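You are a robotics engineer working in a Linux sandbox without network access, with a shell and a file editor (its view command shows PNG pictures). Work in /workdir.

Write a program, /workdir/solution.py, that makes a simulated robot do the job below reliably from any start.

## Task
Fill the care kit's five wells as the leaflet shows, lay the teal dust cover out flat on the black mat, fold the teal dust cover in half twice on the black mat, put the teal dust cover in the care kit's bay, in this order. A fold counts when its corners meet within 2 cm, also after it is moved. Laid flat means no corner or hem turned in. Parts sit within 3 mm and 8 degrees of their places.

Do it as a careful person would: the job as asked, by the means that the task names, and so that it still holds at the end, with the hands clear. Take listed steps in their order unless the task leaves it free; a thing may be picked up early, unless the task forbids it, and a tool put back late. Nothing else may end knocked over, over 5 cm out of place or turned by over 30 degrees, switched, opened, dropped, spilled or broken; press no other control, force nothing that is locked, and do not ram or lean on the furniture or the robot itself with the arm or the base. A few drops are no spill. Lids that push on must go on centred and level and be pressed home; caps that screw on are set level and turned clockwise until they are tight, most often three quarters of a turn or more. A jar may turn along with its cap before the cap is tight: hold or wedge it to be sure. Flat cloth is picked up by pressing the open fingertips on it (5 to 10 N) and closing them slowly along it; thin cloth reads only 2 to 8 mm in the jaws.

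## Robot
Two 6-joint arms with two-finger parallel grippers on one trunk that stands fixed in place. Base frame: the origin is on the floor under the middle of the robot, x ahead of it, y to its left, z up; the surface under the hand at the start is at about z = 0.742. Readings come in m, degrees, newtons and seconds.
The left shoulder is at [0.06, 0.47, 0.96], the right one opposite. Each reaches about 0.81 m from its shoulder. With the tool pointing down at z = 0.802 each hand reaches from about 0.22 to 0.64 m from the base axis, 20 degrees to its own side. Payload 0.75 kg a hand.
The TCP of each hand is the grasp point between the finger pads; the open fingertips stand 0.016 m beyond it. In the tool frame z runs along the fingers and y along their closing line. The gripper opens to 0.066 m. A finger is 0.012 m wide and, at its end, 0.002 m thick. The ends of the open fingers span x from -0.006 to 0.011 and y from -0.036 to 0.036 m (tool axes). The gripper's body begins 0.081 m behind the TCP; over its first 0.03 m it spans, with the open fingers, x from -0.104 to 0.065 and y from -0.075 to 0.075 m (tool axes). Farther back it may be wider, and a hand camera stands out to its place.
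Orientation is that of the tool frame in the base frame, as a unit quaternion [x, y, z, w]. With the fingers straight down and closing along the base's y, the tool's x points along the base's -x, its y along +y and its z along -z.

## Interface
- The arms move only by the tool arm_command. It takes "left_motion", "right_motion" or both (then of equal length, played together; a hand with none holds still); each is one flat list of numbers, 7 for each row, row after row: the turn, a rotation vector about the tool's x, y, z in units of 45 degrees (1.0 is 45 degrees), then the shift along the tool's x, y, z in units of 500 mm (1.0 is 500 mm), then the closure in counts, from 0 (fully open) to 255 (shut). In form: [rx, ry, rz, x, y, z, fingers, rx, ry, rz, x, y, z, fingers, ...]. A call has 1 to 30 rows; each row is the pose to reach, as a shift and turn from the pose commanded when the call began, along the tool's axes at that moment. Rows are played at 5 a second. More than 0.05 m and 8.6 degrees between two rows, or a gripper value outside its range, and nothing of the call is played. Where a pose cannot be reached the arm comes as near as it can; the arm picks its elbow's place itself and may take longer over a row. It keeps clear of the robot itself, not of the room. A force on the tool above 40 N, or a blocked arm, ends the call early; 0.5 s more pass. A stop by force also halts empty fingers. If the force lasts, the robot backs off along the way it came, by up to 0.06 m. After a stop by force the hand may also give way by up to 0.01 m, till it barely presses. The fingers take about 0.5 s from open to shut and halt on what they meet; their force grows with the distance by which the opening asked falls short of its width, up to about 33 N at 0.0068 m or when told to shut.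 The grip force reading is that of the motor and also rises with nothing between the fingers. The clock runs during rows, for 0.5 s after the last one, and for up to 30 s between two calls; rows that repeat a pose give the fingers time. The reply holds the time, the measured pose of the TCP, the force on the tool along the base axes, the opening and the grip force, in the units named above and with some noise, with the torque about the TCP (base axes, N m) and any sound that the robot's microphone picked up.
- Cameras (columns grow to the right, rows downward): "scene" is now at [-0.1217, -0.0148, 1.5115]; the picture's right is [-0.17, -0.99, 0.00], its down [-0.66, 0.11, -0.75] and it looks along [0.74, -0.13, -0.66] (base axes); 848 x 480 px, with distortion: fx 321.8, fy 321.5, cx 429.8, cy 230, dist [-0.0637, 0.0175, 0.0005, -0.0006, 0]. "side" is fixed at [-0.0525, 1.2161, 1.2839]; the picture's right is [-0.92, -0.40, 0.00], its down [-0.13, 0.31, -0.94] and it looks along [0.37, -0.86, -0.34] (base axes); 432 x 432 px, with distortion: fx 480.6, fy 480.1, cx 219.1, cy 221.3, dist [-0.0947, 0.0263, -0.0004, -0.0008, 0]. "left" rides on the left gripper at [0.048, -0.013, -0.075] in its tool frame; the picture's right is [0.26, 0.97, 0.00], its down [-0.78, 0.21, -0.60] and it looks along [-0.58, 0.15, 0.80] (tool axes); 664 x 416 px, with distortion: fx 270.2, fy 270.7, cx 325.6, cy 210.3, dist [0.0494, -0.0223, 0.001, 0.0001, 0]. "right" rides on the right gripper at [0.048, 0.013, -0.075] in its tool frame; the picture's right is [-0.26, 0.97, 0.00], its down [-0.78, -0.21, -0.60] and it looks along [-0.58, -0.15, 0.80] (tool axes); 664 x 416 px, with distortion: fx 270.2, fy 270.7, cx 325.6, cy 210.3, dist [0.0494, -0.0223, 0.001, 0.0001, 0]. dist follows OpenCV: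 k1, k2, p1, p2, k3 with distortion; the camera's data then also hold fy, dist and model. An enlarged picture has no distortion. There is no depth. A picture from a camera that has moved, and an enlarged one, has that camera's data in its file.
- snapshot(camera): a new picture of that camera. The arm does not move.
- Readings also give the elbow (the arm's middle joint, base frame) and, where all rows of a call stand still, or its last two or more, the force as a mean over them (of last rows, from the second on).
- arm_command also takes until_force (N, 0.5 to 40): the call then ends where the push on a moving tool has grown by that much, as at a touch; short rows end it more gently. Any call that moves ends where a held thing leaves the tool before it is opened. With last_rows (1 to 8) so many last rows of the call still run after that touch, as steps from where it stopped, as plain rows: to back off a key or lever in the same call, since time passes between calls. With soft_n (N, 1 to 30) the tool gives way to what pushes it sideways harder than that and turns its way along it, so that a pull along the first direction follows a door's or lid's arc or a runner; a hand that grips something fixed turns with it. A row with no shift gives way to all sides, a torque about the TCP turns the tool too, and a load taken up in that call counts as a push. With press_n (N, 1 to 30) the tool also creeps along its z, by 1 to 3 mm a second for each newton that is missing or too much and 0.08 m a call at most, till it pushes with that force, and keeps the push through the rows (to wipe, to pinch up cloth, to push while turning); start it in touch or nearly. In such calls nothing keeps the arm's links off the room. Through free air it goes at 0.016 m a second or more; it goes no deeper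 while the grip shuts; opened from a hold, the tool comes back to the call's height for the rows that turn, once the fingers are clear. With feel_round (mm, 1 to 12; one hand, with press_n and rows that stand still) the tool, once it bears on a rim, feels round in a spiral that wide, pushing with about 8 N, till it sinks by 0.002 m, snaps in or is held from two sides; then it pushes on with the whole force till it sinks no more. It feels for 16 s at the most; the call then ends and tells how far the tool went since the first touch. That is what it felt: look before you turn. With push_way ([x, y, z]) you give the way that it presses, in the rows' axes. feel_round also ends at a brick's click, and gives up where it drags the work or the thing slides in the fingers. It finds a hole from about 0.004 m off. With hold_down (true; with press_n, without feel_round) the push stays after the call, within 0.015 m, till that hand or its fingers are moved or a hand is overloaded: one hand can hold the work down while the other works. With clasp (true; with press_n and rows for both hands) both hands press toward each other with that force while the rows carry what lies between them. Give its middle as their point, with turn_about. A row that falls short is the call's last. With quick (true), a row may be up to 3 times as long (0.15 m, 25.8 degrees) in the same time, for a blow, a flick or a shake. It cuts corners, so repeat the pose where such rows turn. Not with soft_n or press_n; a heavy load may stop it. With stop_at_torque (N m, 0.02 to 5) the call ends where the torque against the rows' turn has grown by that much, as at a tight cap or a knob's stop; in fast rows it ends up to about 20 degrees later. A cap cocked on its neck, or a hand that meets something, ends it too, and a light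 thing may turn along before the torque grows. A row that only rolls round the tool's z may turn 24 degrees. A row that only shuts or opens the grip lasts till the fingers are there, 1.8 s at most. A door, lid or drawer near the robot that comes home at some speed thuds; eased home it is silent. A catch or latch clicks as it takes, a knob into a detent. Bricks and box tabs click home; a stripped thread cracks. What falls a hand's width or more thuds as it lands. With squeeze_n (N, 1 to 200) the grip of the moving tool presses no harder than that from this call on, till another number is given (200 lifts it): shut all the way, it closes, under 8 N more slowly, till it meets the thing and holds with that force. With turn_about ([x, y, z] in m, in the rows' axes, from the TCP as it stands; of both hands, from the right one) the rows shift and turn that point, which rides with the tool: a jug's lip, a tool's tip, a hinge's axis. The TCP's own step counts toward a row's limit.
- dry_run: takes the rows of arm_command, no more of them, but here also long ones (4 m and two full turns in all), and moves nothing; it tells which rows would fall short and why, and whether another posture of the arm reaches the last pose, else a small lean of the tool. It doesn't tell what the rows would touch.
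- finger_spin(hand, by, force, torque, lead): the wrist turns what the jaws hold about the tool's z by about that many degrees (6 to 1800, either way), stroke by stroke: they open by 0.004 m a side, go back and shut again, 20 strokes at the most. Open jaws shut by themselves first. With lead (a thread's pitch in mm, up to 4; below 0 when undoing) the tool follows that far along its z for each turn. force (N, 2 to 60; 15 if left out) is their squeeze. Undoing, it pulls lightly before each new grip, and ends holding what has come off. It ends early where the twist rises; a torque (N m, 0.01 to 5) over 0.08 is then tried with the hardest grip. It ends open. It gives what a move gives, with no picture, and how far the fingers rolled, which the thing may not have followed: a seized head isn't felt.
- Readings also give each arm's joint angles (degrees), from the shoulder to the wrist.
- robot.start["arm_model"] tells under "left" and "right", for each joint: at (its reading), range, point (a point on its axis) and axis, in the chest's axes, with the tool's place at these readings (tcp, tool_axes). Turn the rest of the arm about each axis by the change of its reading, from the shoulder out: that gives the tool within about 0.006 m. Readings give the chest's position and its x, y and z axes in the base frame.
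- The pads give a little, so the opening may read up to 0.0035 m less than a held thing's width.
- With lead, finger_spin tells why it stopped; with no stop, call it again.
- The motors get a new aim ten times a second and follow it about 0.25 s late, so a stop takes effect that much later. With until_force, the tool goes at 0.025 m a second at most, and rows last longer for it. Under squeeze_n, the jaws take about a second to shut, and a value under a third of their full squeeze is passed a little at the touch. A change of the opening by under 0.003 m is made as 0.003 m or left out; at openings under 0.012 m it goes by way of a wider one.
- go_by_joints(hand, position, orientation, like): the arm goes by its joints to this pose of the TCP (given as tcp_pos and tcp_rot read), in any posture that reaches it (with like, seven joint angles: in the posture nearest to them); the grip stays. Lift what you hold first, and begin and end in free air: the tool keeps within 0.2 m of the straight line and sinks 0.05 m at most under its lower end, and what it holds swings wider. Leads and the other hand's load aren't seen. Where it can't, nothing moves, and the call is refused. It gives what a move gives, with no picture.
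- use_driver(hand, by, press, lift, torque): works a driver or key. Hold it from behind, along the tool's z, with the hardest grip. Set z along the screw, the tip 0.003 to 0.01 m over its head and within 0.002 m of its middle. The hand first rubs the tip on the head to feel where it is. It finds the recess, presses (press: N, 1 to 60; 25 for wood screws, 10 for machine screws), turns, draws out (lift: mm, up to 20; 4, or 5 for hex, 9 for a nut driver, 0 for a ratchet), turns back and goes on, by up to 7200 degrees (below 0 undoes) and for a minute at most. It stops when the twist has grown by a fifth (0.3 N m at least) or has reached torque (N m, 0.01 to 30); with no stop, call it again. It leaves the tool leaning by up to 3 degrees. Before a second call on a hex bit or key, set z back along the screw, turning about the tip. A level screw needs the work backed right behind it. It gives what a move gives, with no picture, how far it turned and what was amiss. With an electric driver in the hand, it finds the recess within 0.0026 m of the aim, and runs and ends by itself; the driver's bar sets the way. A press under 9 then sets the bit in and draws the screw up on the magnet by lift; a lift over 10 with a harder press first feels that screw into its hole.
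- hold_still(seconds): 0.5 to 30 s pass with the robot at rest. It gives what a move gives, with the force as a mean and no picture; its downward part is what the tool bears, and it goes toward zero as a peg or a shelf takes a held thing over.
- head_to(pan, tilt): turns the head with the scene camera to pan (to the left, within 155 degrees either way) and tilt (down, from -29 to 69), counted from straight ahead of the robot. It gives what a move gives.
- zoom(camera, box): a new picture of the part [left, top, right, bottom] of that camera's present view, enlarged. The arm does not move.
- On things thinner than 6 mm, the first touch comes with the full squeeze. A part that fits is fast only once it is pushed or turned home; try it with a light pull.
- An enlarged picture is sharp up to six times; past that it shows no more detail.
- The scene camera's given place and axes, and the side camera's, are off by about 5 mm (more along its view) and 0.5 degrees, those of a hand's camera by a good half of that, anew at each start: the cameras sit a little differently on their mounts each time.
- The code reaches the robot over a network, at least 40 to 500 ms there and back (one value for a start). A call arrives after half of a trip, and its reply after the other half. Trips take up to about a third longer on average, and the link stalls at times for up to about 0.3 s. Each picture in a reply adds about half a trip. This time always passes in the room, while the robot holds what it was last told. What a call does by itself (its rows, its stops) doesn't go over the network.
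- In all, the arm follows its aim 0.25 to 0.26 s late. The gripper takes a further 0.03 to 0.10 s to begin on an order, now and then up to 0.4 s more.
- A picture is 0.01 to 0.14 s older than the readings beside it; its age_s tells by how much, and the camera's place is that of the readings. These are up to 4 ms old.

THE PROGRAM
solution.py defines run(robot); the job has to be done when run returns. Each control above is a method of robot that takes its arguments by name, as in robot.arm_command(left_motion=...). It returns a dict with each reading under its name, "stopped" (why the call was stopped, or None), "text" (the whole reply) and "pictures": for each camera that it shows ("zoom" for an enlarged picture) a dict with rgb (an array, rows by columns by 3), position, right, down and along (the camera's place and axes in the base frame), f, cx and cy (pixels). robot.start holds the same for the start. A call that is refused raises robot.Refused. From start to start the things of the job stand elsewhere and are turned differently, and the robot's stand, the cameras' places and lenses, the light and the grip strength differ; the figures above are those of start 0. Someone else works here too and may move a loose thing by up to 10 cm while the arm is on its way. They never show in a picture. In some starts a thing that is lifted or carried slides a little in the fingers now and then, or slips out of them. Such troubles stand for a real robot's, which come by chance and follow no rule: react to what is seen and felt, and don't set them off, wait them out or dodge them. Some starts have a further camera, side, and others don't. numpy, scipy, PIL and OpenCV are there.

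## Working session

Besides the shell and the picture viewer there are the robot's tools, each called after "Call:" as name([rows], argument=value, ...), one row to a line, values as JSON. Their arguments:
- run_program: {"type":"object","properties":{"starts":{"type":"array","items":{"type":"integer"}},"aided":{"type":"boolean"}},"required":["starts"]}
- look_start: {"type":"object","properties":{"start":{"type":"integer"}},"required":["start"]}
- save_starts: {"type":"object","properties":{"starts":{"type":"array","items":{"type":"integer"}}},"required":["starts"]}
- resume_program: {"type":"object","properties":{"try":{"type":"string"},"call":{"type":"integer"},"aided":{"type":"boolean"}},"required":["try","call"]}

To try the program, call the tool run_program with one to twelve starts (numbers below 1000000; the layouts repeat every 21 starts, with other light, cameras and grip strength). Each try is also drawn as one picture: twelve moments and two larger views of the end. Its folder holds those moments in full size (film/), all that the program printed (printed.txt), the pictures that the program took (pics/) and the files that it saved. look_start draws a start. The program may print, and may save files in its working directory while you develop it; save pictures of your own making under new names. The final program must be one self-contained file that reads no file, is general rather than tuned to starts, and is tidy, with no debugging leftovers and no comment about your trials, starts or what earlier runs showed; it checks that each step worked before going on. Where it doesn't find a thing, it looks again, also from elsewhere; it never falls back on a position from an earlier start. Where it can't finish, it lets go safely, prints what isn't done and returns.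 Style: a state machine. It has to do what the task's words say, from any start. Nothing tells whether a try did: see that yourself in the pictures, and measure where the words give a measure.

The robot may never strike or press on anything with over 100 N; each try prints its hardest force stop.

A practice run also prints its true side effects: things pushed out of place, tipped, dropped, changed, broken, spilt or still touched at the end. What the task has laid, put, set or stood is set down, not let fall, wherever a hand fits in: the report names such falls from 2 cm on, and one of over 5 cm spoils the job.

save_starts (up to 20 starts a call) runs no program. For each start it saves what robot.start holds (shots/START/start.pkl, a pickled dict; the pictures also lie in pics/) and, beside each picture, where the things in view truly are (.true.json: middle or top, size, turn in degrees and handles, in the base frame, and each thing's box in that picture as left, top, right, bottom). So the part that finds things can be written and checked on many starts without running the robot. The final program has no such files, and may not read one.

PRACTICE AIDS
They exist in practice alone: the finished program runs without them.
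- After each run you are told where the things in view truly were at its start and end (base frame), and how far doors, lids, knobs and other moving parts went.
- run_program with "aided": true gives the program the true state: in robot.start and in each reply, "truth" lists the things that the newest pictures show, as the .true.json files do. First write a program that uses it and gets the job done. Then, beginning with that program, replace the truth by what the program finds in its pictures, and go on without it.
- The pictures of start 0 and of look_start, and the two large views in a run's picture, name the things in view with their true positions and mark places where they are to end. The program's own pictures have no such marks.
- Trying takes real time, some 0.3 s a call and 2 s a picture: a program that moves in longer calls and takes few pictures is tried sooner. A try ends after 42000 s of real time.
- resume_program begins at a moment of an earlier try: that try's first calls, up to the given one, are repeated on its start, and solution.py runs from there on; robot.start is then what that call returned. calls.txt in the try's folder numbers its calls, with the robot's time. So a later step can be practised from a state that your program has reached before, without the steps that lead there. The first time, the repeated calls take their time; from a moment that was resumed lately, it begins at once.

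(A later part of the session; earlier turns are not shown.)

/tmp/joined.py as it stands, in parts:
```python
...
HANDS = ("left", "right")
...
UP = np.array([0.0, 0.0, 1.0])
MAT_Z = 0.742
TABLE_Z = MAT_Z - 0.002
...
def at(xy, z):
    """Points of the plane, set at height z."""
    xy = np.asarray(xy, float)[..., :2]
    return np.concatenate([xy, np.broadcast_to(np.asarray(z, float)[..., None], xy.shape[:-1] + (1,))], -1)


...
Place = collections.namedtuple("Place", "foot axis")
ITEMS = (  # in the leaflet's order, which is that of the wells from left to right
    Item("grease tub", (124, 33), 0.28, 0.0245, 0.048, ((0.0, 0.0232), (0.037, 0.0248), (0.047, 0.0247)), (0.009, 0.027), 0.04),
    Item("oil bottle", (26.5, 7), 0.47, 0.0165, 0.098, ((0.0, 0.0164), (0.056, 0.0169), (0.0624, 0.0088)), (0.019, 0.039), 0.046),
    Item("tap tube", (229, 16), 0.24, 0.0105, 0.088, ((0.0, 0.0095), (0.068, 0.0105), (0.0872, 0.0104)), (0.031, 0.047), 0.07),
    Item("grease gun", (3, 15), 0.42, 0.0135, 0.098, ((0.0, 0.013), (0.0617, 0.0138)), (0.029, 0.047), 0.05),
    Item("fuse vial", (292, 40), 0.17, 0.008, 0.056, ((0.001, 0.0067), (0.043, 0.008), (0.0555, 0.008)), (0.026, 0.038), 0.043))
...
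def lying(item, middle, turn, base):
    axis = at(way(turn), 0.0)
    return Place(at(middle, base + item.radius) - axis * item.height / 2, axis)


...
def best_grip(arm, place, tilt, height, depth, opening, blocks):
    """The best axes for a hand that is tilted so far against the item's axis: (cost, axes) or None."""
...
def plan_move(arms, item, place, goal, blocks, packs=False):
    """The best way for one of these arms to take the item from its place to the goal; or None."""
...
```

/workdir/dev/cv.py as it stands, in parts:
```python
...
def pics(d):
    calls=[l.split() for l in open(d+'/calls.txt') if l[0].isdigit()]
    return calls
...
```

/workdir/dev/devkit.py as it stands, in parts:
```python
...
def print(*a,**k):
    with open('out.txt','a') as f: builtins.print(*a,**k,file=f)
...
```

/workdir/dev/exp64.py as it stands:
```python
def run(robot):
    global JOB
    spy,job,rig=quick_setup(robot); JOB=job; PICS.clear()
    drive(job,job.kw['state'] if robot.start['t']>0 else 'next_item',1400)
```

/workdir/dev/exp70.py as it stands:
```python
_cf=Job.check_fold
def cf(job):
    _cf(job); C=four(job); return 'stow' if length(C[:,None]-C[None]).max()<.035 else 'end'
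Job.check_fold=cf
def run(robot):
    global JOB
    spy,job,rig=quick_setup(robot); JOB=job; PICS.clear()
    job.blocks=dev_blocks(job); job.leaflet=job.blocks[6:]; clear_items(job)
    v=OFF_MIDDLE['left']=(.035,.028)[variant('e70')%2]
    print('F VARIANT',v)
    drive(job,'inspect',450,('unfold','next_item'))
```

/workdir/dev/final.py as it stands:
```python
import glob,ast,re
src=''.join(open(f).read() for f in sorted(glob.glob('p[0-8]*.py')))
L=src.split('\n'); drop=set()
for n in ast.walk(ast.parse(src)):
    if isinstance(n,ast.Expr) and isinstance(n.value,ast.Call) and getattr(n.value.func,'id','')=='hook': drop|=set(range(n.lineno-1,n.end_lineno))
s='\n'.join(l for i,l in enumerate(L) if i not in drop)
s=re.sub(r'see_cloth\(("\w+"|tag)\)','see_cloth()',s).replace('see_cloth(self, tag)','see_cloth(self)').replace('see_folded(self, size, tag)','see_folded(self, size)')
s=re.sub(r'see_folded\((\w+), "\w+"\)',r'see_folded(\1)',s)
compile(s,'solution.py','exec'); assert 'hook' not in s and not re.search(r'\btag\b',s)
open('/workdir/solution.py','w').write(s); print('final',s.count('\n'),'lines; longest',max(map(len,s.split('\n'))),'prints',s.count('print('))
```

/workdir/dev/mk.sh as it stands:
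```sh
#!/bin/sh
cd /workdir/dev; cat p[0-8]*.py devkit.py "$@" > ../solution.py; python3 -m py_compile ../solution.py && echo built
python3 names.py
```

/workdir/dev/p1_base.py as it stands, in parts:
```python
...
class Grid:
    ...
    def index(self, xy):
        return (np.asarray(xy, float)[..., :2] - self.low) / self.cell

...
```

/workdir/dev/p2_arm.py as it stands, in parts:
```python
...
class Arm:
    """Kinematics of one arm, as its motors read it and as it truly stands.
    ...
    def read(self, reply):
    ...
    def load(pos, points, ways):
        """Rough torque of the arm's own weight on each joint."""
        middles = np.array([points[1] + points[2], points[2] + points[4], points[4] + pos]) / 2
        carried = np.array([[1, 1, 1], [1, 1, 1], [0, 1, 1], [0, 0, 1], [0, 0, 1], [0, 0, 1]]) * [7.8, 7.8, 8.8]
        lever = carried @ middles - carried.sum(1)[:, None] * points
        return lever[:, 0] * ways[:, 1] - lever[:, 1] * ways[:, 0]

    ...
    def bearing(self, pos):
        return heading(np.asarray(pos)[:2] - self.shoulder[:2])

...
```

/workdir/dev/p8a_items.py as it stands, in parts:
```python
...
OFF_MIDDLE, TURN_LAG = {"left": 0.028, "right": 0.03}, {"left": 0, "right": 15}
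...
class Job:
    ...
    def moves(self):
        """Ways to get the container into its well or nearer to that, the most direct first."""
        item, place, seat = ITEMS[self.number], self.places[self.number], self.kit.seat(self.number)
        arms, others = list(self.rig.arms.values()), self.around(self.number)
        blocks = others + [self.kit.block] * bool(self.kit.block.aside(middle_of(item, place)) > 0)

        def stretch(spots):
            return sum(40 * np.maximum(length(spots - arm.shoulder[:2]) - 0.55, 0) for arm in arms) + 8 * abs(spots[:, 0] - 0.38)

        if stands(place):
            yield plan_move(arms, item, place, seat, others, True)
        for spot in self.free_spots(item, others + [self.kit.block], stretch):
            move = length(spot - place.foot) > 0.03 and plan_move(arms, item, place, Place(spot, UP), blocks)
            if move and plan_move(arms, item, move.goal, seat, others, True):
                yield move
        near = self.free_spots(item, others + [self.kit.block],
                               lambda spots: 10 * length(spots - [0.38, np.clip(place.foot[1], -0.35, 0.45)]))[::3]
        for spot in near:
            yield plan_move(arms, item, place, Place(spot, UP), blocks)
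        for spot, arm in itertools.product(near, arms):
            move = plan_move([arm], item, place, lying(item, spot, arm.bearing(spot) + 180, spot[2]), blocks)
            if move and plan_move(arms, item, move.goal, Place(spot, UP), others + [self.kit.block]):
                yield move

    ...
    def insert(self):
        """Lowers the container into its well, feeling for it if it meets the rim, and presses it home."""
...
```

```bash
cd /workdir/dev; cat cv.py | head -30; sed -n 1,8p ../runs/157_start57/calls.txt | cut -c1-200; ls ../runs/157_start57/pics | tail -4; for s in 57 63 59; do echo == $s; grep -n "zoom" ../runs/157_start$s/calls.txt | grep right | cut -c1-120; done; grep -n "def corner_spread" -A42 p6_cloth.py
```

```text
# cv.py RUN ncols width what start:call ... : pictures by call number
import sys,glob,re,cv2,numpy as np,os
def pics(d):
    calls=[l.split() for l in open(d+'/calls.txt') if l[0].isdigit()]
    return calls
def index(d):
    import json
    F=sorted(glob.glob(d+'/pics/*.png'),key=lambda f:int(os.path.basename(f).split('_')[0])); C=[int(c[0]) for c in pics(d) if c[3] in('zoom','snapshot')]
    F=[f for f in F if not os.path.basename(f).startswith('000')]
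    return dict(zip(C[::-1],F[::-1]))
if __name__=='__main__':
    run,nc,w,what=sys.argv[1],int(sys.argv[2]),int(sys.argv[3]),sys.argv[4]; T=[]
    for s in sys.argv[5:]:
        s,*rng=s.split(':'); d=f'/workdir/runs/{run}_start{s}'; X=index(d); L=open(d+'/out.txt').read().split('\n'); S=[(l.split()[2],int(l.split()[3])) for l in L if l.startswith('== ')]
        for (st,a),(_,b) in zip(S,S[1:]):
            if rng and not int(rng[0])<=a<=int(rng[1]): continue
            for spec in what.split(','):
                nm,k=spec.split('.'); cs=sorted(c for c in X if a<c<=b)
                if st==nm and len(cs)>=abs(int(k)) and cs:
                    c=cs[int(k)]; im=cv2.imread(X[c]); h=int(w*.7); f=min(w/im.shape[1],h/im.shape[0]); im=cv2.resize(im,None,fx=f,fy=f,interpolation=cv2.INTER_AREA); t=np.zeros((h,w,3),np.uint8); t[:im.shape[0],:im.shape[1]]=im[:h,:w]
                    cv2.putText(t,f'{s} {st} {c}',(3,14),0,.5,(0,255,255),1); T.append(t)
    T+=[T[0]*0]*(-len(T)%nc); cv2.imwrite('/workdir/pics/a.png',np.vstack([np.hstack(T[i:i+nc]) for i in range(0,len(T),nc)])); print(len(T))
1 1.8 s go_by_joints
2 4.4 s go_by_joints
3 5.5 s head_to
4 6.6 s hold_still
5 6.6 s snapshot
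6 6.9 s zoom
7 9.2 s go_by_joints
8 9.2 s snapshot
985_zoom.json
985_zoom.png
995_zoom.json
995_zoom.png
== 57
== 63
== 59
186:def corner_spread(camera, outs, z):
187-    """How far apart the packet's loose corners lie; outs are roughly their hems' outward ways.
188-
189-    The lower corners show in the silhouette; the top one is where the layer within all the hems' shadows ends.
190-    """
191-    cloth = find_cloth(camera, z)
192-    if cloth is None:
193-        raise Trouble("the corners of the dust cover are not in sight")
194-    rim = np.roll(cloth.points, -int(np.argmax(cloth.points @ outs.sum(0))), 0)
195-    outward = heading(unit(rim[25] - rim[65]) + unit(rim[-25] - rim[-65]))
196-    sharp = (unit(np.roll(rim, 3, 0) - rim) * unit(np.roll(rim, -3, 0) - rim)).sum(1) > -0.6
197-    convex = (normal_of(np.roll(rim, -3, 0) - rim) * (np.roll(rim, 3, 0) - rim)).sum(1) > 0
198-    grid = Grid(rim[0] - 0.09, rim[0] + 0.09, 0.0005)
199-    depth = (rim[0] - grid.xy) @ np.array([way(outward - 45), way(outward + 45)]).T
200-    shadows = ndimage.label(grid.view(camera, z, dark_lines(camera, teal(camera))) > 0.7, np.ones((3, 3)))[0]
201-    long = [k + 1 for k, box in enumerate(ndimage.find_objects(shadows)) if length(shadows[box].shape) * grid.cell > 0.018]
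202-    room = grid.cell * ndimage.distance_transform_edt((cloth.inside(grid.xy) > 0) & ~np.isin(shadows, long))
203-    layers = ndimage.label((room > 0.006) & (depth.max(-1) < 0.065))[0]
204-    innermost = layers[(layers > 0) & (depth.min(-1) > 0.05)]
205-    if not len(innermost):
206-        return math.inf
207-    top = grid.xy[layers == np.bincount(innermost).argmax()]
208-    corners = np.vstack([rim[0], top[np.argmax(top @ way(outward))] + 0.009 * way(outward),
209-                         rim[sharp & convex & (length(rim - rim[0]) < 0.045) & camera.shows(at(rim, z), 12)]])
210-    hook("spread", grid, layers, corners)
211-    return length(corners[:, None] - corners).max()
```

```bash
cd /workdir/dev && cat p7_moves.py | sed -n 1,85p; grep -n "def find_item" -A40 p5_items.py
```

```text
# ---------------------------------------------------------------- handling the containers

SQUEEZE = 24.0

# the hand, how high on the item and how deep it grips, its axes there and at the goal, the goal, and whether that is a well
Move = collections.namedtuple("Move", "name height depth take put goal packs")


def swing_onto(start, end):
    """The shortest turn that takes one direction onto another."""
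    normal = cross(start, end)
    return rot(unit(normal) * math.atan2(length(normal), start @ end))


def stands(place):
    return place.axis[2] > 0.8


def grip_pose(place, axes, height, depth):
    """The pose in which the fingers reach so deep past the item's axis, at this height on it."""
    return tip_pose(place.foot + height * place.axis + depth * axes[:, 2], axes)


def best_grip(arm, place, tilt, height, depth, opening, blocks):
    """The best axes for a hand that is tilted so far against the item's axis: (cost, axes) or None."""
    options, frame = [], swing_onto(UP, place.axis)
    for azimuth in heading(place.axis) + np.arange(0, 360, 15):
        axes = frame @ attitude(azimuth, tilt)
        pose = grip_pose(place, axes, height, depth)
        swing, stretch = wrap(azimuth_of(axes) - arm.bearing(pose[0])), arm.stretch(*pose)
        if axes[2, 2] < -0.55 and abs(axes[2, 1]) < 0.2 and abs(swing) < 140 and 0.24 < stretch < 0.583:
            gap = hand_gap(pose, opening, blocks)
            if gap > 0.003:
                view = least_gap(blocks, np.linspace(place.foot, pose[0] + axes @ CAMERA_PLACE + 0.03 * UP, 12))
                cost = (8 * (1 + axes[2, 2]) + (swing / 90) ** 2 + 60 * max(stretch - 0.565, 0)
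                        + 200 * max(0.016 - gap, 0) + 150 * np.clip(0.012 - view, 0, 0.02))
                options.append((cost, axes, pose))
    for cost, axes, pose in sorted(options, key=lambda option: option[0]):
        q = arm.posture(*pose)
        if q is not None and abs(q[5]) < 2.6 and q[4] > 0.3 and forearm_gap(arm, q, blocks) > 0.01:
            return cost, axes
    return None


def clear_opening(item, packs=False):
    return min(2 * item.radius + (0.009 if packs else 0.022), FULL_OPENING)


def plan_move(arms, item, place, goal, blocks, packs=False):
    """The best way for one of these arms to take the item from its place to the goal; or None."""
    if stands(place):
        tilts, height, depth = range(0, 30 if packs else 50, 10), item.grip, 0.007
    else:
        tilts = (-45, 45, -36, 36, -54, 54) if stands(goal) else (-90, 90, -70, 70, -55, 55)
        height, depth = item.height / 2, min(item.radius - 0.004, 0.01)
    moves = []
    for arm, tilt in itertools.product(arms, tilts):
        take = best_grip(arm, place, tilt, height, depth, clear_opening(item), blocks)
        put = take and best_grip(arm, goal, tilt, height, depth, clear_opening(item, packs), blocks)
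        if put:
            moves.append((take[0] + put[0], Move(arm.name, height, depth, take[1], put[1], goal, packs)))
    return min(moves, key=lambda move: move[0])[1] if moves else None


def grips(arm, item):
    return abs(arm.opening - 2 * item.radius + 0.001) < 0.006


class Load:
    """An item in a hand: its place in the tool's frame, and how its near side looks from the hand camera."""

    def __init__(self, arm, item, place, camera):
        self.arm, self.item = arm, item
        pos, axes = arm.pose
        self.foot, self.axis = (place.foot - pos) @ axes * [1, 0, 1], unit(place.axis @ axes * [1, 0, 1])
        self.facing = unit(cross(cross(self.axis, CAMERA_PLACE - self.foot), self.axis))
        self.marks = self.markings(camera, self.foot, self.axis, self.facing)

    @property
    def place(self):
        pos, axes = self.arm.pose
        return Place(pos + axes @ self.foot, axes @ self.axis)

    @property
116:def find_item(camera, item, base_at):
117-    """The item, standing or lying where base_at knows of a support: (how well it fits, place) or None."""
118-    found, top, level = [], item.rings[-1][0], 0.02 * np.eye(3)[:2]
119-    mask = colour_mask(camera, item.hue, item.saturation)
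120-    outlines = [outline for outline in patches(mask) if camera.ray(outline)[:, 2].max() < -0.15]
121-    spots = [camera.ground(outline.mean(0), TABLE_Z + 0.02) for outline in outlines]
122-    groups = {tuple(k for k, other in enumerate(spots) if length(other - spot) < reach)
123-              for spot in spots if base_at(spot - [0.04, 0.0, 0.0]) or base_at(spot) for reach in (0.001, 0.05, 0.085)}
124-    for group in groups:
125-        pixels = np.vstack([outlines[k] for k in group])
126-        sighting, centre = Sighting(camera, pixels), (pixels.min(0) + pixels.max(0)) / 2
127-        base = base_at(camera.ground(centre, TABLE_Z + top / 2))
128-        flat = camera.ground(pixels, TABLE_Z + item.radius)[:, :2]
129-        if base is None or length(np.ptp(flat, axis=0)) < 1.5 * item.radius:
130-            continue
131-        fits = [fit_place(item, [sighting], Place(at(camera.ground(centre, base + top / 2), base), UP), level)]
132-        if min(fits[0][1], label_fit(camera, mask, item, fits[0][0])) < 0.7:
133-            turn = heading(np.linalg.eigh(np.cov(flat.T))[1][:, 1])
134-            for start in turn + np.arange(0, 360, 45 if top < 2.5 * item.radius else 180):
135-                middle = camera.ground(centre, base + item.radius)[:2] + way(start) * (item.height - top) / 2
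136-                fits.append(fit_place(item, [sighting], lying(item, middle, start, base), level, 40 * UP))
137-        found += [(share + label_fit(camera, mask, item, place) + 0.1 * place.axis[2], place)
138-                  for place, share in fits if share > 0.15 and base_at(middle_of(item, place))]
139-    best = max(found, key=lambda fit: fit[0], default=None)
140-    return best if best and best[0] > 0.75 else None
141-
142-
143-def sight_near(camera, item, place, margin):
144-    """The patches of the item's colour within its outline at this place, widened by the margin; or None."""
145-    points = ring_points(item.rings, place)
146-    hull = cv2.convexHull(camera.pixel(points).astype(np.float32))
147-    slack = margin * camera.focal[0] / length(points.mean(0) - camera.pos)
148-    near = [outline for outline in patches(colour_mask(camera, item.hue, item.saturation))
149-            if cv2.pointPolygonTest(hull, tuple(outline.mean(0).tolist()), True) > -slack]
150-    return Sighting(camera, np.vstack(near)) if near else None
151-
152-
153-class Kit:
154-    """The case, placed by the middle and the turn of its row of wells."""
155-
156-    def __init__(self, centre, turn):
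```

```bash
cd /workdir/dev && cp final157.txt /tmp/fin157.py && ls ../runs/157_start57/pics | wc -l; cat ../runs/157_start57/pics/985_zoom.json | tr -d ' \n' | cut -c1-500; echo; grep -n "class Camera" -A22 p1_base.py; grep -n "def enlarge" -A22 p2_arm.py; grep -n "def look" -A16 p2_arm.py; grep -n "def lying" -A5 p5_items.py
cat > m57.py <<'E'
import sys,cv2,json,numpy as np,cv
T=[]
for s in sys.argv[1:]:
    d=f'/workdir/runs/157_start{s}'; X=cv.index(d); t={int(c[0]):float(c[1]) for c in cv.pics(d)}
    for c in sorted(X):
        if 'zoom' in X[c] and t[c]>330:
            im=cv2.imread(X[c],cv2.IMREAD_REDUCED_COLOR_4); w,h=110,70; f=min(w/im.shape[1],h/im.shape[0]); im=cv2.resize(im,None,fx=f,fy=f,interpolation=cv2.INTER_AREA); z=np.zeros((h,w,3),np.uint8); z[:im.shape[0],:im.shape[1]]=im[:h,:w]
            cv2.putText(z,'%d'%t[c],(1,9),0,.35,(0,255,255),1); T.append(z)
nc=18; print(len(T)); T+=[T[0]*0]*(-len(T)%nc); cv2.imwrite('/workdir/pics/a.png',np.vstack([np.hstack(T[i:i+nc]) for i in range(0,len(T),nc)]))
E
timeout 100 python3 m57.py 57
```

```text
690
{"position":[-0.1258,0.0001,1.5022],"right":[0.0006,-1.0,0.0],"down":[-0.743,-0.0005,-0.6693],"along":[0.6693,0.0004,-0.743],"f":1003.1,"cx":579.9,"cy":146.5,"age_s":0.041}

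83:class Camera:
84-    """One picture, with its lens and pose."""
85-
86-    def __init__(self, picture):
87-        self.rgb = picture["rgb"]
88-        self.pos = np.array(picture["position"], float)
89-        u, _, v = np.linalg.svd(np.array([picture["right"], picture["down"], picture["along"]], float).T)
90-        self.axes = u @ v
91-        self.focal = np.array([picture["f"], picture.get("fy", picture["f"])], float)
92-        self.centre = np.array([picture["cx"], picture["cy"]], float)
93-        self.lens = np.array(picture.get("dist", np.zeros(5)), float)
94-        self.size = np.array(self.rgb.shape[1::-1])
95-
96-    def placed(self, axes, pos):
97-        other = copy.copy(self)
98-        other.axes, other.pos = axes, pos
99-        return other
100-
101-    def _distort(self, x, y):
102-        k1, k2, p1, p2, k3 = self.lens
103-        r2 = np.minimum(x * x + y * y, 3.0)
104-        gain = 1 + r2 * (k1 + r2 * (k2 + r2 * k3))
105-        return x * gain + 2 * p1 * x * y + p2 * (r2 + 2 * x * x), y * gain + p1 * (r2 + 2 * y * y) + 2 * p2 * x * y
343:    def enlarge(self, points, margin=6, view=None):
344-        """An enlargement that holds all these points, of a camera's present view or else of the head camera's."""
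345-        view = view or self.head
346-        pixels = view.pixel(points)
347-        low = np.clip(pixels.min(0) - margin, 0, view.size - 21)
348-        high = np.clip(pixels.max(0) + margin, low + 20, view.size - 1)
349-        reply = self.robot.zoom(camera=view.name, box=[int(v) for v in (*low, *high)])
350-        return self._true_camera(view.name, reply["pictures"]["zoom"])
351-
337:    def look(self, name):
338-        camera = self._true_camera(name, self.robot.snapshot(camera=name)["pictures"][name])
339-        if name == "scene":
340-            self.head = camera
341-        return camera
342-
343-    def enlarge(self, points, margin=6, view=None):
344-        """An enlargement that holds all these points, of a camera's present view or else of the head camera's."""
345-        view = view or self.head
346-        pixels = view.pixel(points)
347-        low = np.clip(pixels.min(0) - margin, 0, view.size - 21)
348-        high = np.clip(pixels.max(0) + margin, low + 20, view.size - 1)
349-        reply = self.robot.zoom(camera=view.name, box=[int(v) for v in (*low, *high)])
350-        return self._true_camera(view.name, reply["pictures"]["zoom"])
351-
50:def lying(item, middle, turn, base):
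51-    axis = at(way(turn), 0.0)
52-    return Place(at(middle, base + item.radius) - axis * item.height / 2, axis)
53-
54-
55-def block_of(item, place):
236
```

View /workdir/pics/a.png

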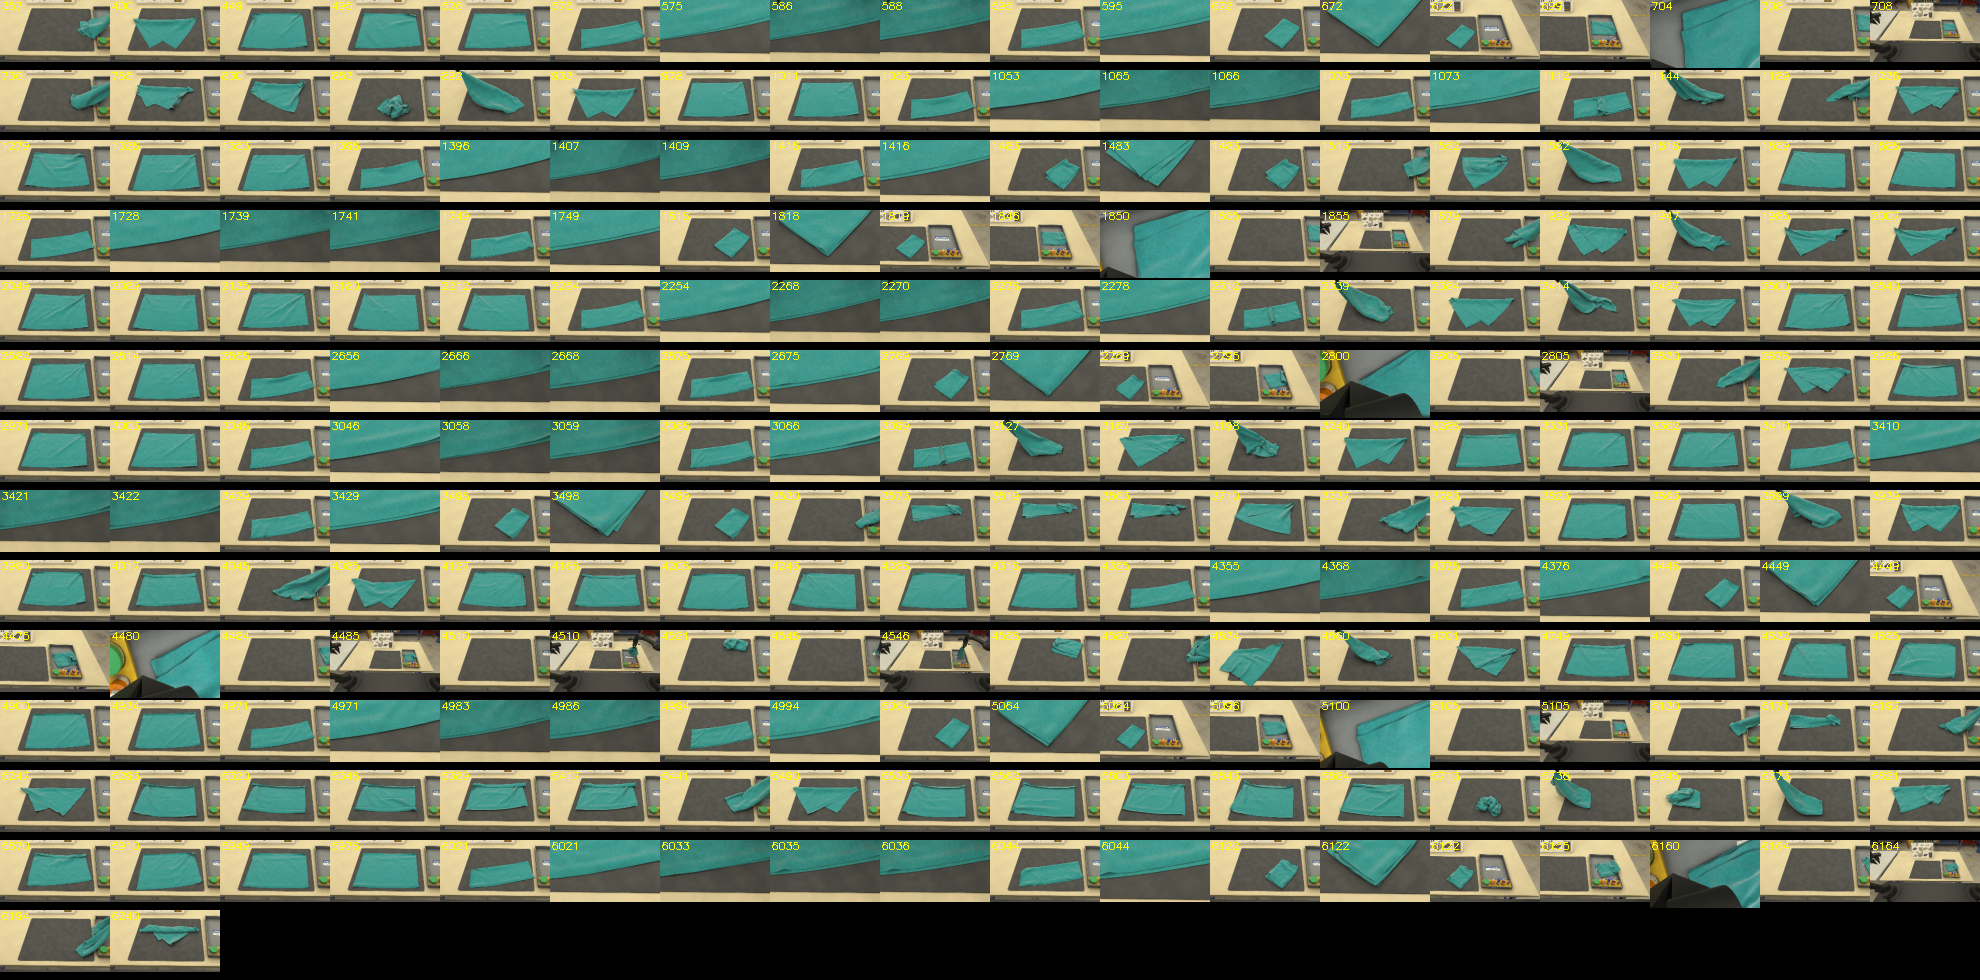

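```bash
cd /workdir/dev && cat > m58.py <<'E'
import sys,cv2,json,numpy as np,cv
T=[]
def tile(f,lab,crop=None):
    im=cv2.imread(f)
    if crop: H,W=im.shape[:2]; im=im[int(H*crop[0]):int(H*crop[1]),int(W*crop[2]):int(W*crop[3])]
    w,h=300,220; k=min(w/im.shape[1],h/im.shape[0]); im=cv2.resize(im,None,fx=k,fy=k,interpolation=cv2.INTER_AREA); z=np.zeros((h,w,3),np.uint8); z[:im.shape[0],:im.shape[1]]=im[:h,:w]
    cv2.putText(z,lab,(1,12),0,.45,(0,255,255),1); T.append(z)
for s in sys.argv[1:]:
    d=f'/workdir/runs/157_start{s}'; X=cv.index(d); t={int(c[0]):float(c[1]) for c in cv.pics(d)}; K=sorted(X)
    for i in range(2,len(K)):
        if 'zoom' in X[K[i]] and 'right' in X[K[i-1]] and json.load(open(X[K[i]][:-3]+'json'))['position'][2]<1.2:
            tile(X[K[i-2]],'%s %d'%(s,t[K[i]]),(.15,.85,.35,.8)); tile(X[K[i]],'%d'%K[i])
nc=6; print(len(T)); T+=[T[0]*0]*(-len(T)%nc); cv2.imwrite('/workdir/pics/a.png',np.vstack([np.hstack(T[i:i+nc]) for i in range(0,len(T),nc)]))
E
timeout 100 python3 m58.py 57 63 59 64 56 66
```

```text
32
```

View /workdir/pics/a.png

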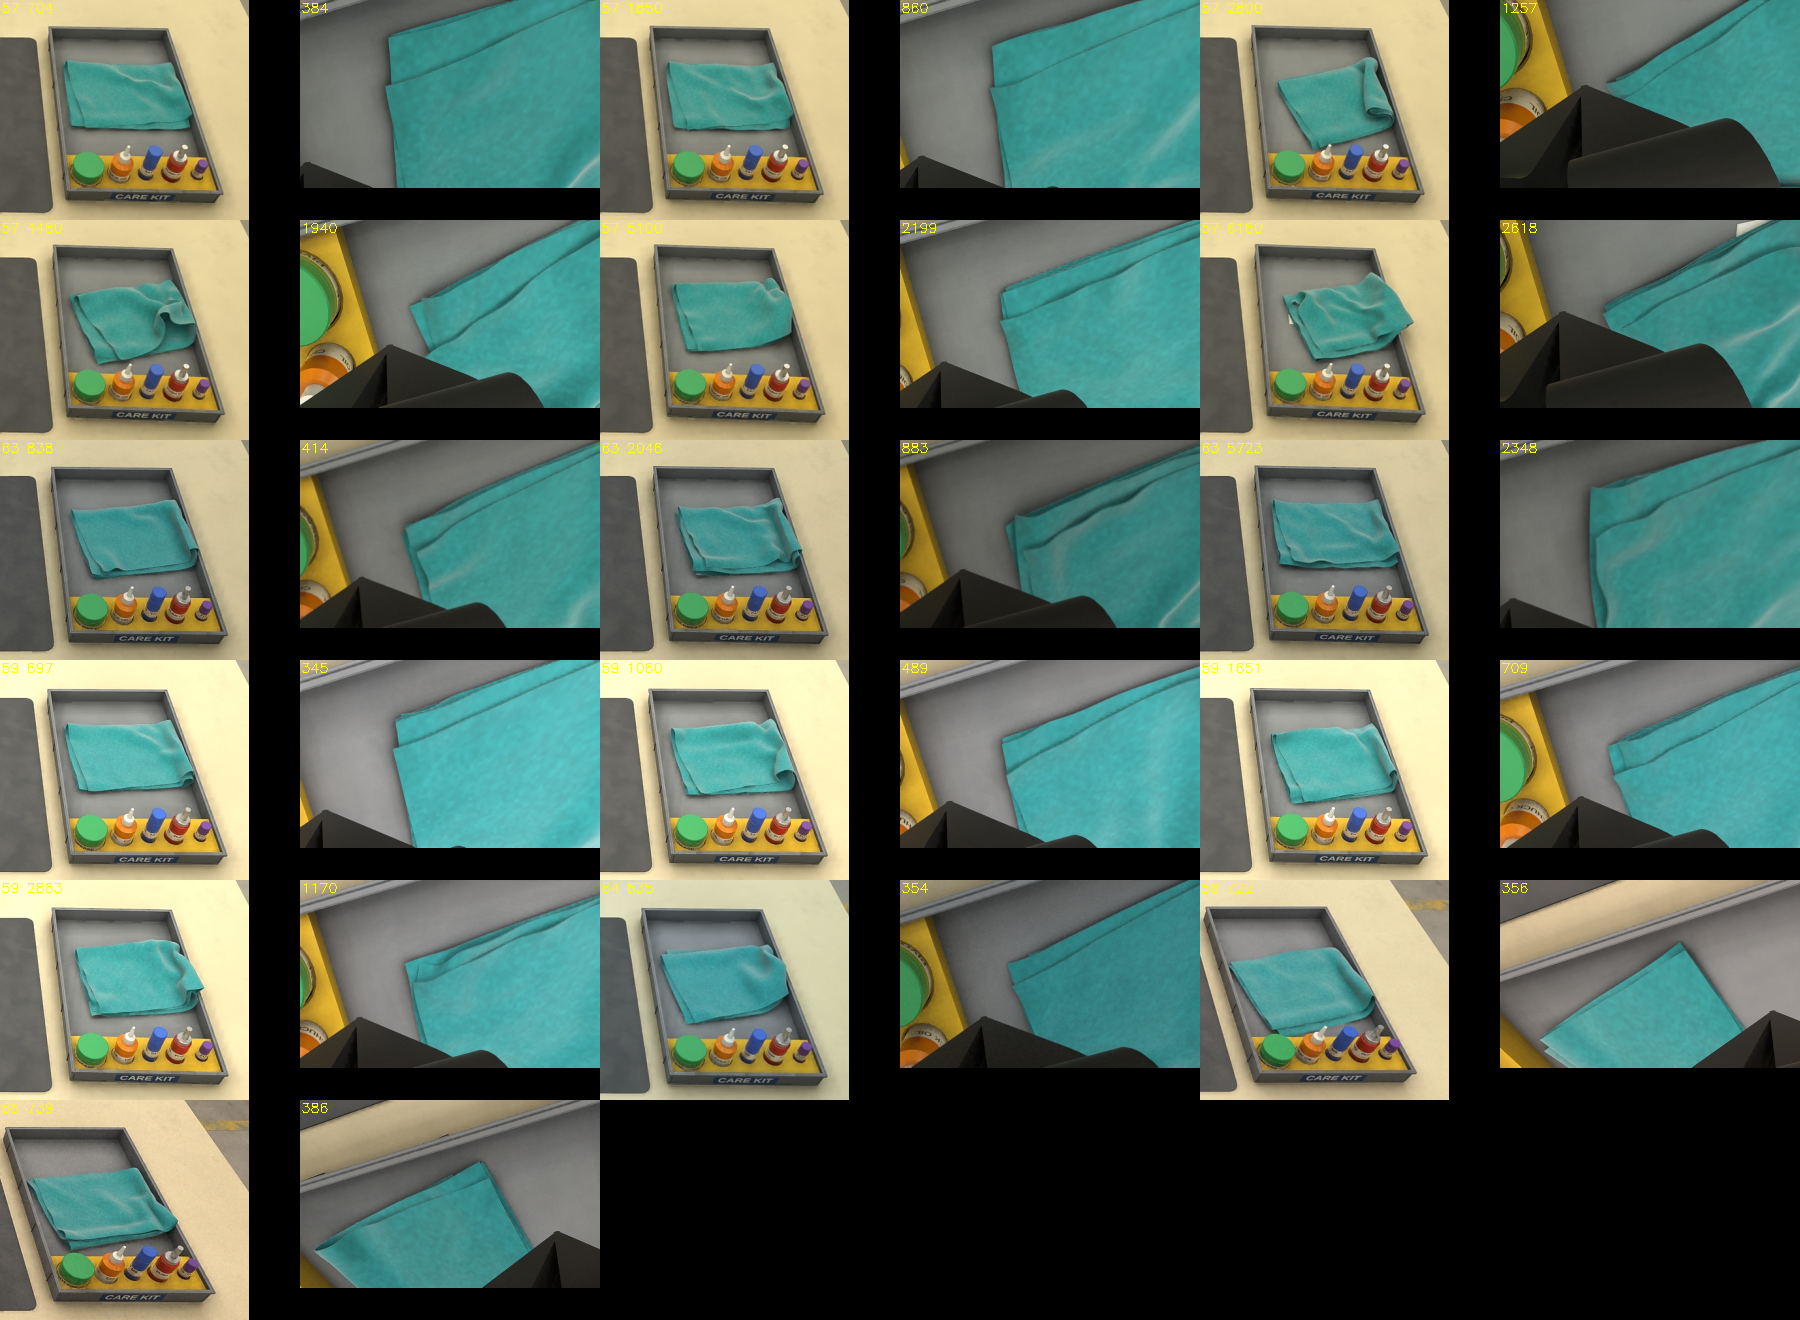

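```bash
cd /workdir/dev && for d in ../runs/12[4-9]_* ../runs/13[0-3]_* ../runs/13[56]_*; do echo "$(basename $d) $(grep -h 'VARIANT' $d/out.txt | cut -c10-110 | head -1) :: $(grep -h '^F bay' $d/out.txt | head -1| cut -c10-95)"; done 2>/dev/null | grep GAP | cut -c1-220
cat > g65.py <<'E'
import sys,pickle,glob,numpy as np
sys.path.insert(0,'/tmp'); from fin157 import *
class R: start=pickle.load(open(glob.glob('/workdir/shots/2/start.pkl')[0],'rb'))
arm=Arm('left',R.start); item=ITEMS[3]; print(item)
for turn in range(0,360,20):
    p=lying(item,np.array([.453,.578]),turn,TABLE_Z); spot=at([.38,.36],TABLE_Z)
    a=plan_move([arm],item,p,Place(spot,UP),[]); l=lying(item,spot,arm.bearing(spot)+180,spot[2]); b=plan_move([arm],item,p,l,[])
    print(turn,a is not None,b is not None,b is not None and plan_move([arm],item,l,Place(spot,UP),[]) is not None,end=' | ')
E
timeout 60 python3 g65.py; cat > m59.py <<'E'
import sys,cv2,json,numpy as np,cv
T=[]; d='/workdir/runs/157_start65'; X=cv.index(d); t={int(c[0]):float(c[1]) for c in cv.pics(d)}
for c in sorted(X):
    if 'zoom' in X[c] and 190<t[c]<420:
        im=cv2.imread(X[c]); w,h=380,220; f=min(w/im.shape[1],h/im.shape[0]); im=cv2.resize(im,None,fx=f,fy=f,interpolation=cv2.INTER_AREA); z=np.zeros((h,w,3),np.uint8); z[:im.shape[0],:im.shape[1]]=im[:h,:w]
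        cv2.putText(z,'%d %d'%(c,t[c]),(1,12),0,.45,(0,255,255),1); T.append(z)
nc=5; T=T[:25]; T+=[T[0]*0]*(-len(T)%nc); cv2.imwrite('/workdir/pics/a.png',np.vstack([np.hstack(T[i:i+nc]) for i in range(0,len(T),nc)]))
E
python3 m59.py
```

```text
124_start3  ::   [[0, 0, 3], [-8, -1, 4], [17, 12, 8], [-9, -11, 8]] GAP 34 plan 34 top 45 from bay [
125_start3  0 ::   [[-4, 3, 4], [-5, 1, 7], [16, 7, 13], [-6, -12, 9]] GAP 29 plan 29 top 30 from bay [
126_start3  1 ::   [[-3, 4, 4], [-5, 2, 9], [16, 6, 12], [-7, -13, 10]] GAP 29 plan 29 top 21 from bay 
127_start3  2 ::   [[-3, -1, 3], [-5, -1, 5], [17, 10, 3], [-8, -8, 9]] GAP 31 plan 31 top 28 from bay 
128_start3  3 ::   [[0, 8, 27], [0, 6, 30], [2, -4, 24], [-1, -9, 23]] GAP 17 plan 17 top 30 from bay [
129_start3  4 ::   [[-2, 3, 3], [-7, 1, 6], [18, 10, 5], [-8, -13, 8]] GAP 35 plan 35 top 22 from bay [
130_start3  0 25 ::   [[-2, 7, 4], [-5, 4, 9], [9, 3, 15], [-2, -13, 9]] GAP 21 plan 20 top 45 from bay [8
131_start3  0.035 0 ::   [[-2, 8, 5], [-3, 6, 9], [6, -5, 11], [-2, -10, 9]] GAP 18 plan 18 top 28 from bay [
132_start3  0.055 0 ::   [[-2, 10, 6], [-2, 7, 12], [6, -6, 12], [-2, -10, 10]] GAP 20 plan 20 top 18 from ba
133_start3  0 -25 ::   [[0, 7, 31], [-1, 4, 33], [3, -1, 29], [-1, -10, 33]] GAP 17 plan 17 top 33 from bay
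136_start12  0.03 -15 0.003 95 ::   [[-1, 7, 8], [-2, 7, 10], [7, -6, 16], [-3, -9, 10]] GAP 17 plan 16 top 36 from bay 
136_start16  0.03 -15 0.003 95 ::   [[7, 0, 3], [-4, -1, 3], [3, 2, 15], [-5, -2, 8]] GAP 14 plan 12 top 43 from bay [23
136_start18  0 -25 0.003 95 ::   [[-19, -12, 3], [-5, 6, 10], [31, 1, 8], [-6, 6, 12]] GAP 51 plan 51 top 40 from bay
136_start3  0.015 -25 0.003 95 ::   [[6, 15, 4], [-8, 4, 8], [9, -6, 16], [-6, -13, 14]] GAP 33 plan 31 top 35 from bay 
136_start6  0.01 0 0.0 92 ::   [[44, -36, 3], [-16, 6, 3], [-12, 15, 3], [-16, 15, 4]] GAP 79 plan 79 top 43 from b
Item(name='grease gun', hue=(3, 15), saturation=0.42, radius=0.0135, height=0.098, rings=((0.0, 0.013), (0.0617, 0.0138)), label=(0.029, 0.047), grip=0.05)
0 False False False | 20 False False False | 40 False False False | 60 False True False | 80 True True False | 100 True True False | 120 True True False | 140 True True False | 160 False True False | 180 False True False | 200 False True False | 220 False True False | 240 True True False | 260 True True False | 280 True True False | 300 True True False | 320 True True False | 340 False False False | 
```

View /workdir/pics/a.png

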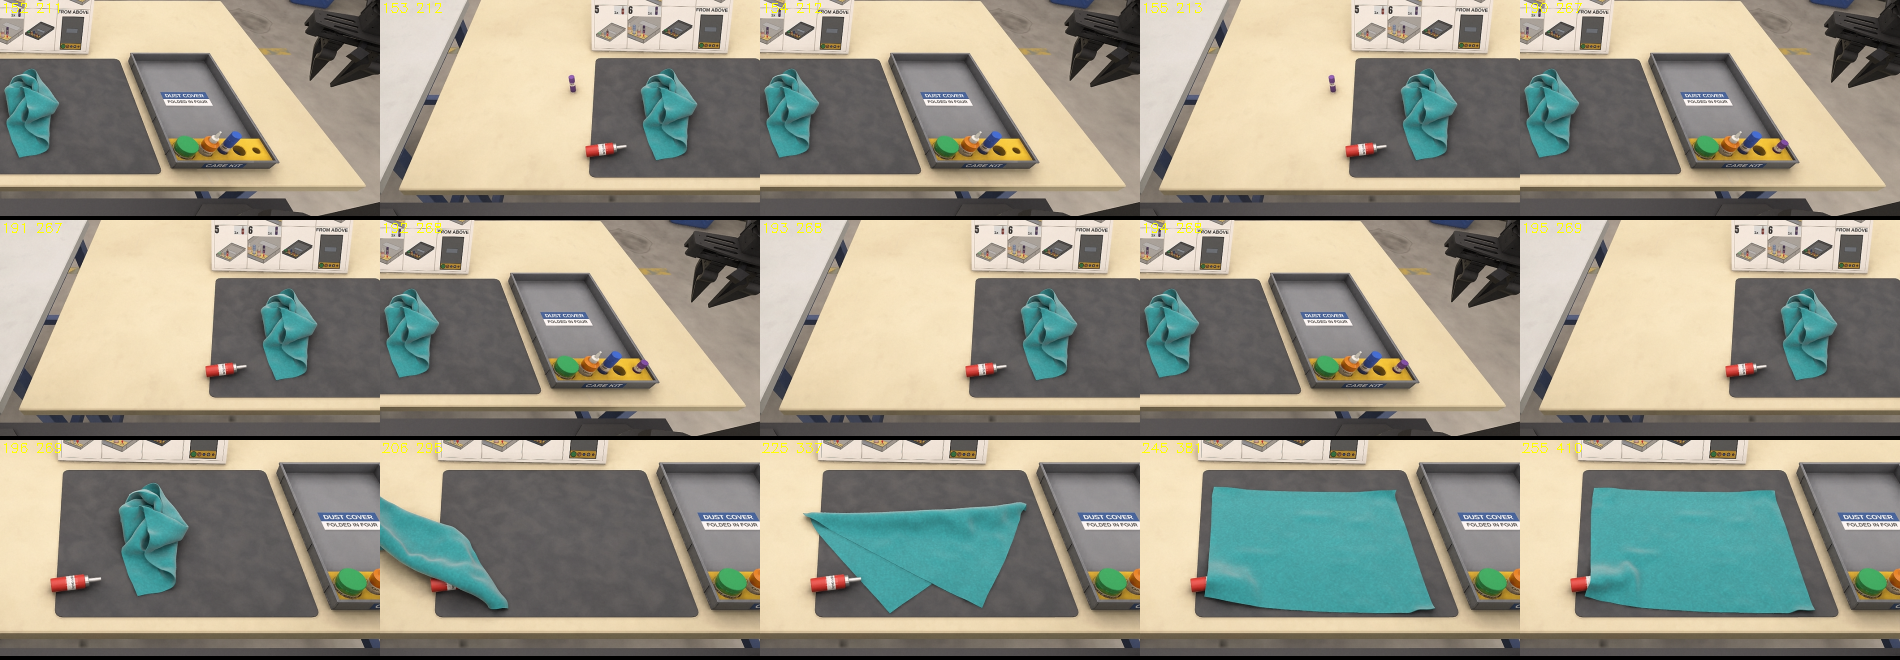

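```bash
cd /workdir/dev && cat > g65.py <<'E'
import sys,pickle,glob,numpy as np
sys.path.insert(0,'/tmp'); from fin157 import *
S=pickle.load(open('/workdir/shots/2/start.pkl','rb')); arms=[Arm(h,S) for h in HANDS]; item=ITEMS[3]
p=lying(item,np.array([.355,.035]),-86,MAT_Z)
for arm in arms: print(arm.name,[t for t in(-90,90,-70,70,-55,55,-45,45,-36,36) if best_grip(arm,p,t,.049,.0095,.049,[])])
for y in(-.1,0,.1,.2,.3):
  for x in(.34,.42,.5):
    spot=at([x,y],TABLE_Z); arm=arms[0]
    print(x,y,'put',[t for t in(-54,54,-45,45,-36,36) if best_grip(arm,Place(spot,UP),t,.049,.0095,.049,[])],
      'via',[d for d in(0,90,180,270) if plan_move([arm],item,lying(item,spot,arm.bearing(spot)+d,TABLE_Z),Place(spot,UP),[])],
      'get',[d for d in(0,90,180,270) if plan_move([arm],item,p,lying(item,spot,arm.bearing(spot)+d,TABLE_Z),[])])
E
timeout 60 python3 g65.py & (./mk.sh hooksm.py exp64.py && timeout 100 python3 mock52.py "[0]" "Job.see_corners=lambda *a:0; Job.check_stowed=lambda s:None; OFF_MIDDLE['left']=-.035" | grep -v "^\[" | tail -4); wait
```

```text
built
undefined []
left [90]
right [-70, -55, -45]
0.34 -0.1 put [-54, 54, -45, 45, -36, 36] via [180] get []
0.42 -0.1 put [-54, 54, -45, 45, 36] via [180] get []
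0.5 -0.1 put [] via [] get []
0.34 0 put [-54, 54, -45, 45, -36, 36] via [90, 270] get [0, 90, 270]
0.42 0 put [-54, 54, -45, 45, -36, 36] via [] get []
0.5 0 put [-54, 54, -45, 45, -36, 36] via [180] get []
0.34 0.1 put [-54, 54, -45, 45, -36, 36] via [90, 270] get [0, 90, 270]
0.42 0.1 put [-54, 54, -45, 45, -36, 36] via [90, 270] get [0, 90, 270]
0.5 0.1 put [-54, 54, -45, 45, -36, 36] via [] get [0, 90, 270]
0.34 0.2 put [-54, 54, -45, 45, -36, 36] via [0, 90, 270] get [0, 90, 270]
0.42 0.2 put [-54, 54, -45, 45, -36, 36] via [90, 270] get [0, 90, 270]
0.5 0.2 put [-54, 54, -45, 45, -36, 36] via [90, 270] get [0, 90, 270]
0.34 0.3 put [-54, -45, 45, -36, 36] via [90, 270] get [0, 90, 270]
0.42 0.3 put [-54, 54, -45, 45, -36, 36] via [0, 90, 270] get [0, 90, 270]
0.5 0.3 put [-54, 54, -45, 45, -36, 36] via [90, 270] get [0, 90, 270]
   check_fold t130 g113 b100 l str 0.408 q5 1.55 ln 0 r str 0.503 q5 0.54 ln 35
   ('swerve', np.float64(10.565731381031298), np.float64(0.23999999999999985))
   stow t154 g20 b100 l str 0.408 q5 1.55 ln 0 r str 0.578 q5 0.24 ln 35
   check_stowed t154 g95 b100 l str 0.408 q5 1.55 ln 0 r str 0.415 q5 0.93 ln 20
```

```bash
cd /workdir/dev && python3 - <<'E'
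def sub(f,a,b):
    s=open(f).read(); assert s.count(a)==1,(f,a,s.count(a)); open(f,'w').write(s.replace(a,b))
sub('p8a_items.py','arm.bearing(spot) + 180, spot[2])','arm.bearing(spot) + 90, spot[2])')
sub('exp70.py',"v=OFF_MIDDLE['left']=(.035,.028)","v=OFF_MIDDLE['left'],TURN_LAG['left']=((-.03,0),(.028,-15))")
sub('exp70.py',"450","420")
E
grep -n "def drive" -A16 devkit.py | cut -c1-170; ./mk.sh hooksm.py exp70.py
```

```text
174:def drive(job,state,limit,until=()):
175-    global JOB; JOB=job; spy=job.rig.robot; import traceback; fails=collections.Counter()
176-    while state!='end' and state not in until and (spy.t<limit or state in('bare_hem','fold_twice','take_spine','check_fold','stow','check_stowed') or job.stowed):
177-        print('== STATE',state,spy.n,'t %.0f'%spy.t,time.strftime('%H:%M:%S')); ckpt(job,state=state)
178-        try: state=getattr(job,state)()
179-        except (Trouble,spy.Refused,ValueError,IndexError) as e:
180-            print('F SLIP' if isinstance(e,Slip) else 'F TROUBLE',state,e); fails[state]+=1
181-            if not isinstance(e,Trouble): print(traceback.format_exc())
182-            state=FALLBACKS[state] if fails[state]<MOST_FAILURES else 'give_up'
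183-        except Exception: print('F CRASH',traceback.format_exc()); break
184-    print('== END',state,spy.n,spy.t); ckpt(job,state=state); return state
185-def clear_items(job):
186-    rig=job.rig; arm=rig['left']; c=job.mat.centre[1]; P=[]
187-    for k in range(5):
188-        t=item_truth(rig.robot,k)
189-        if t and t[0][1]<c+.42: P.append((np.array(t[0][:2]),ITEMS[k].radius))
190-    path=[]
built
undefined []
```

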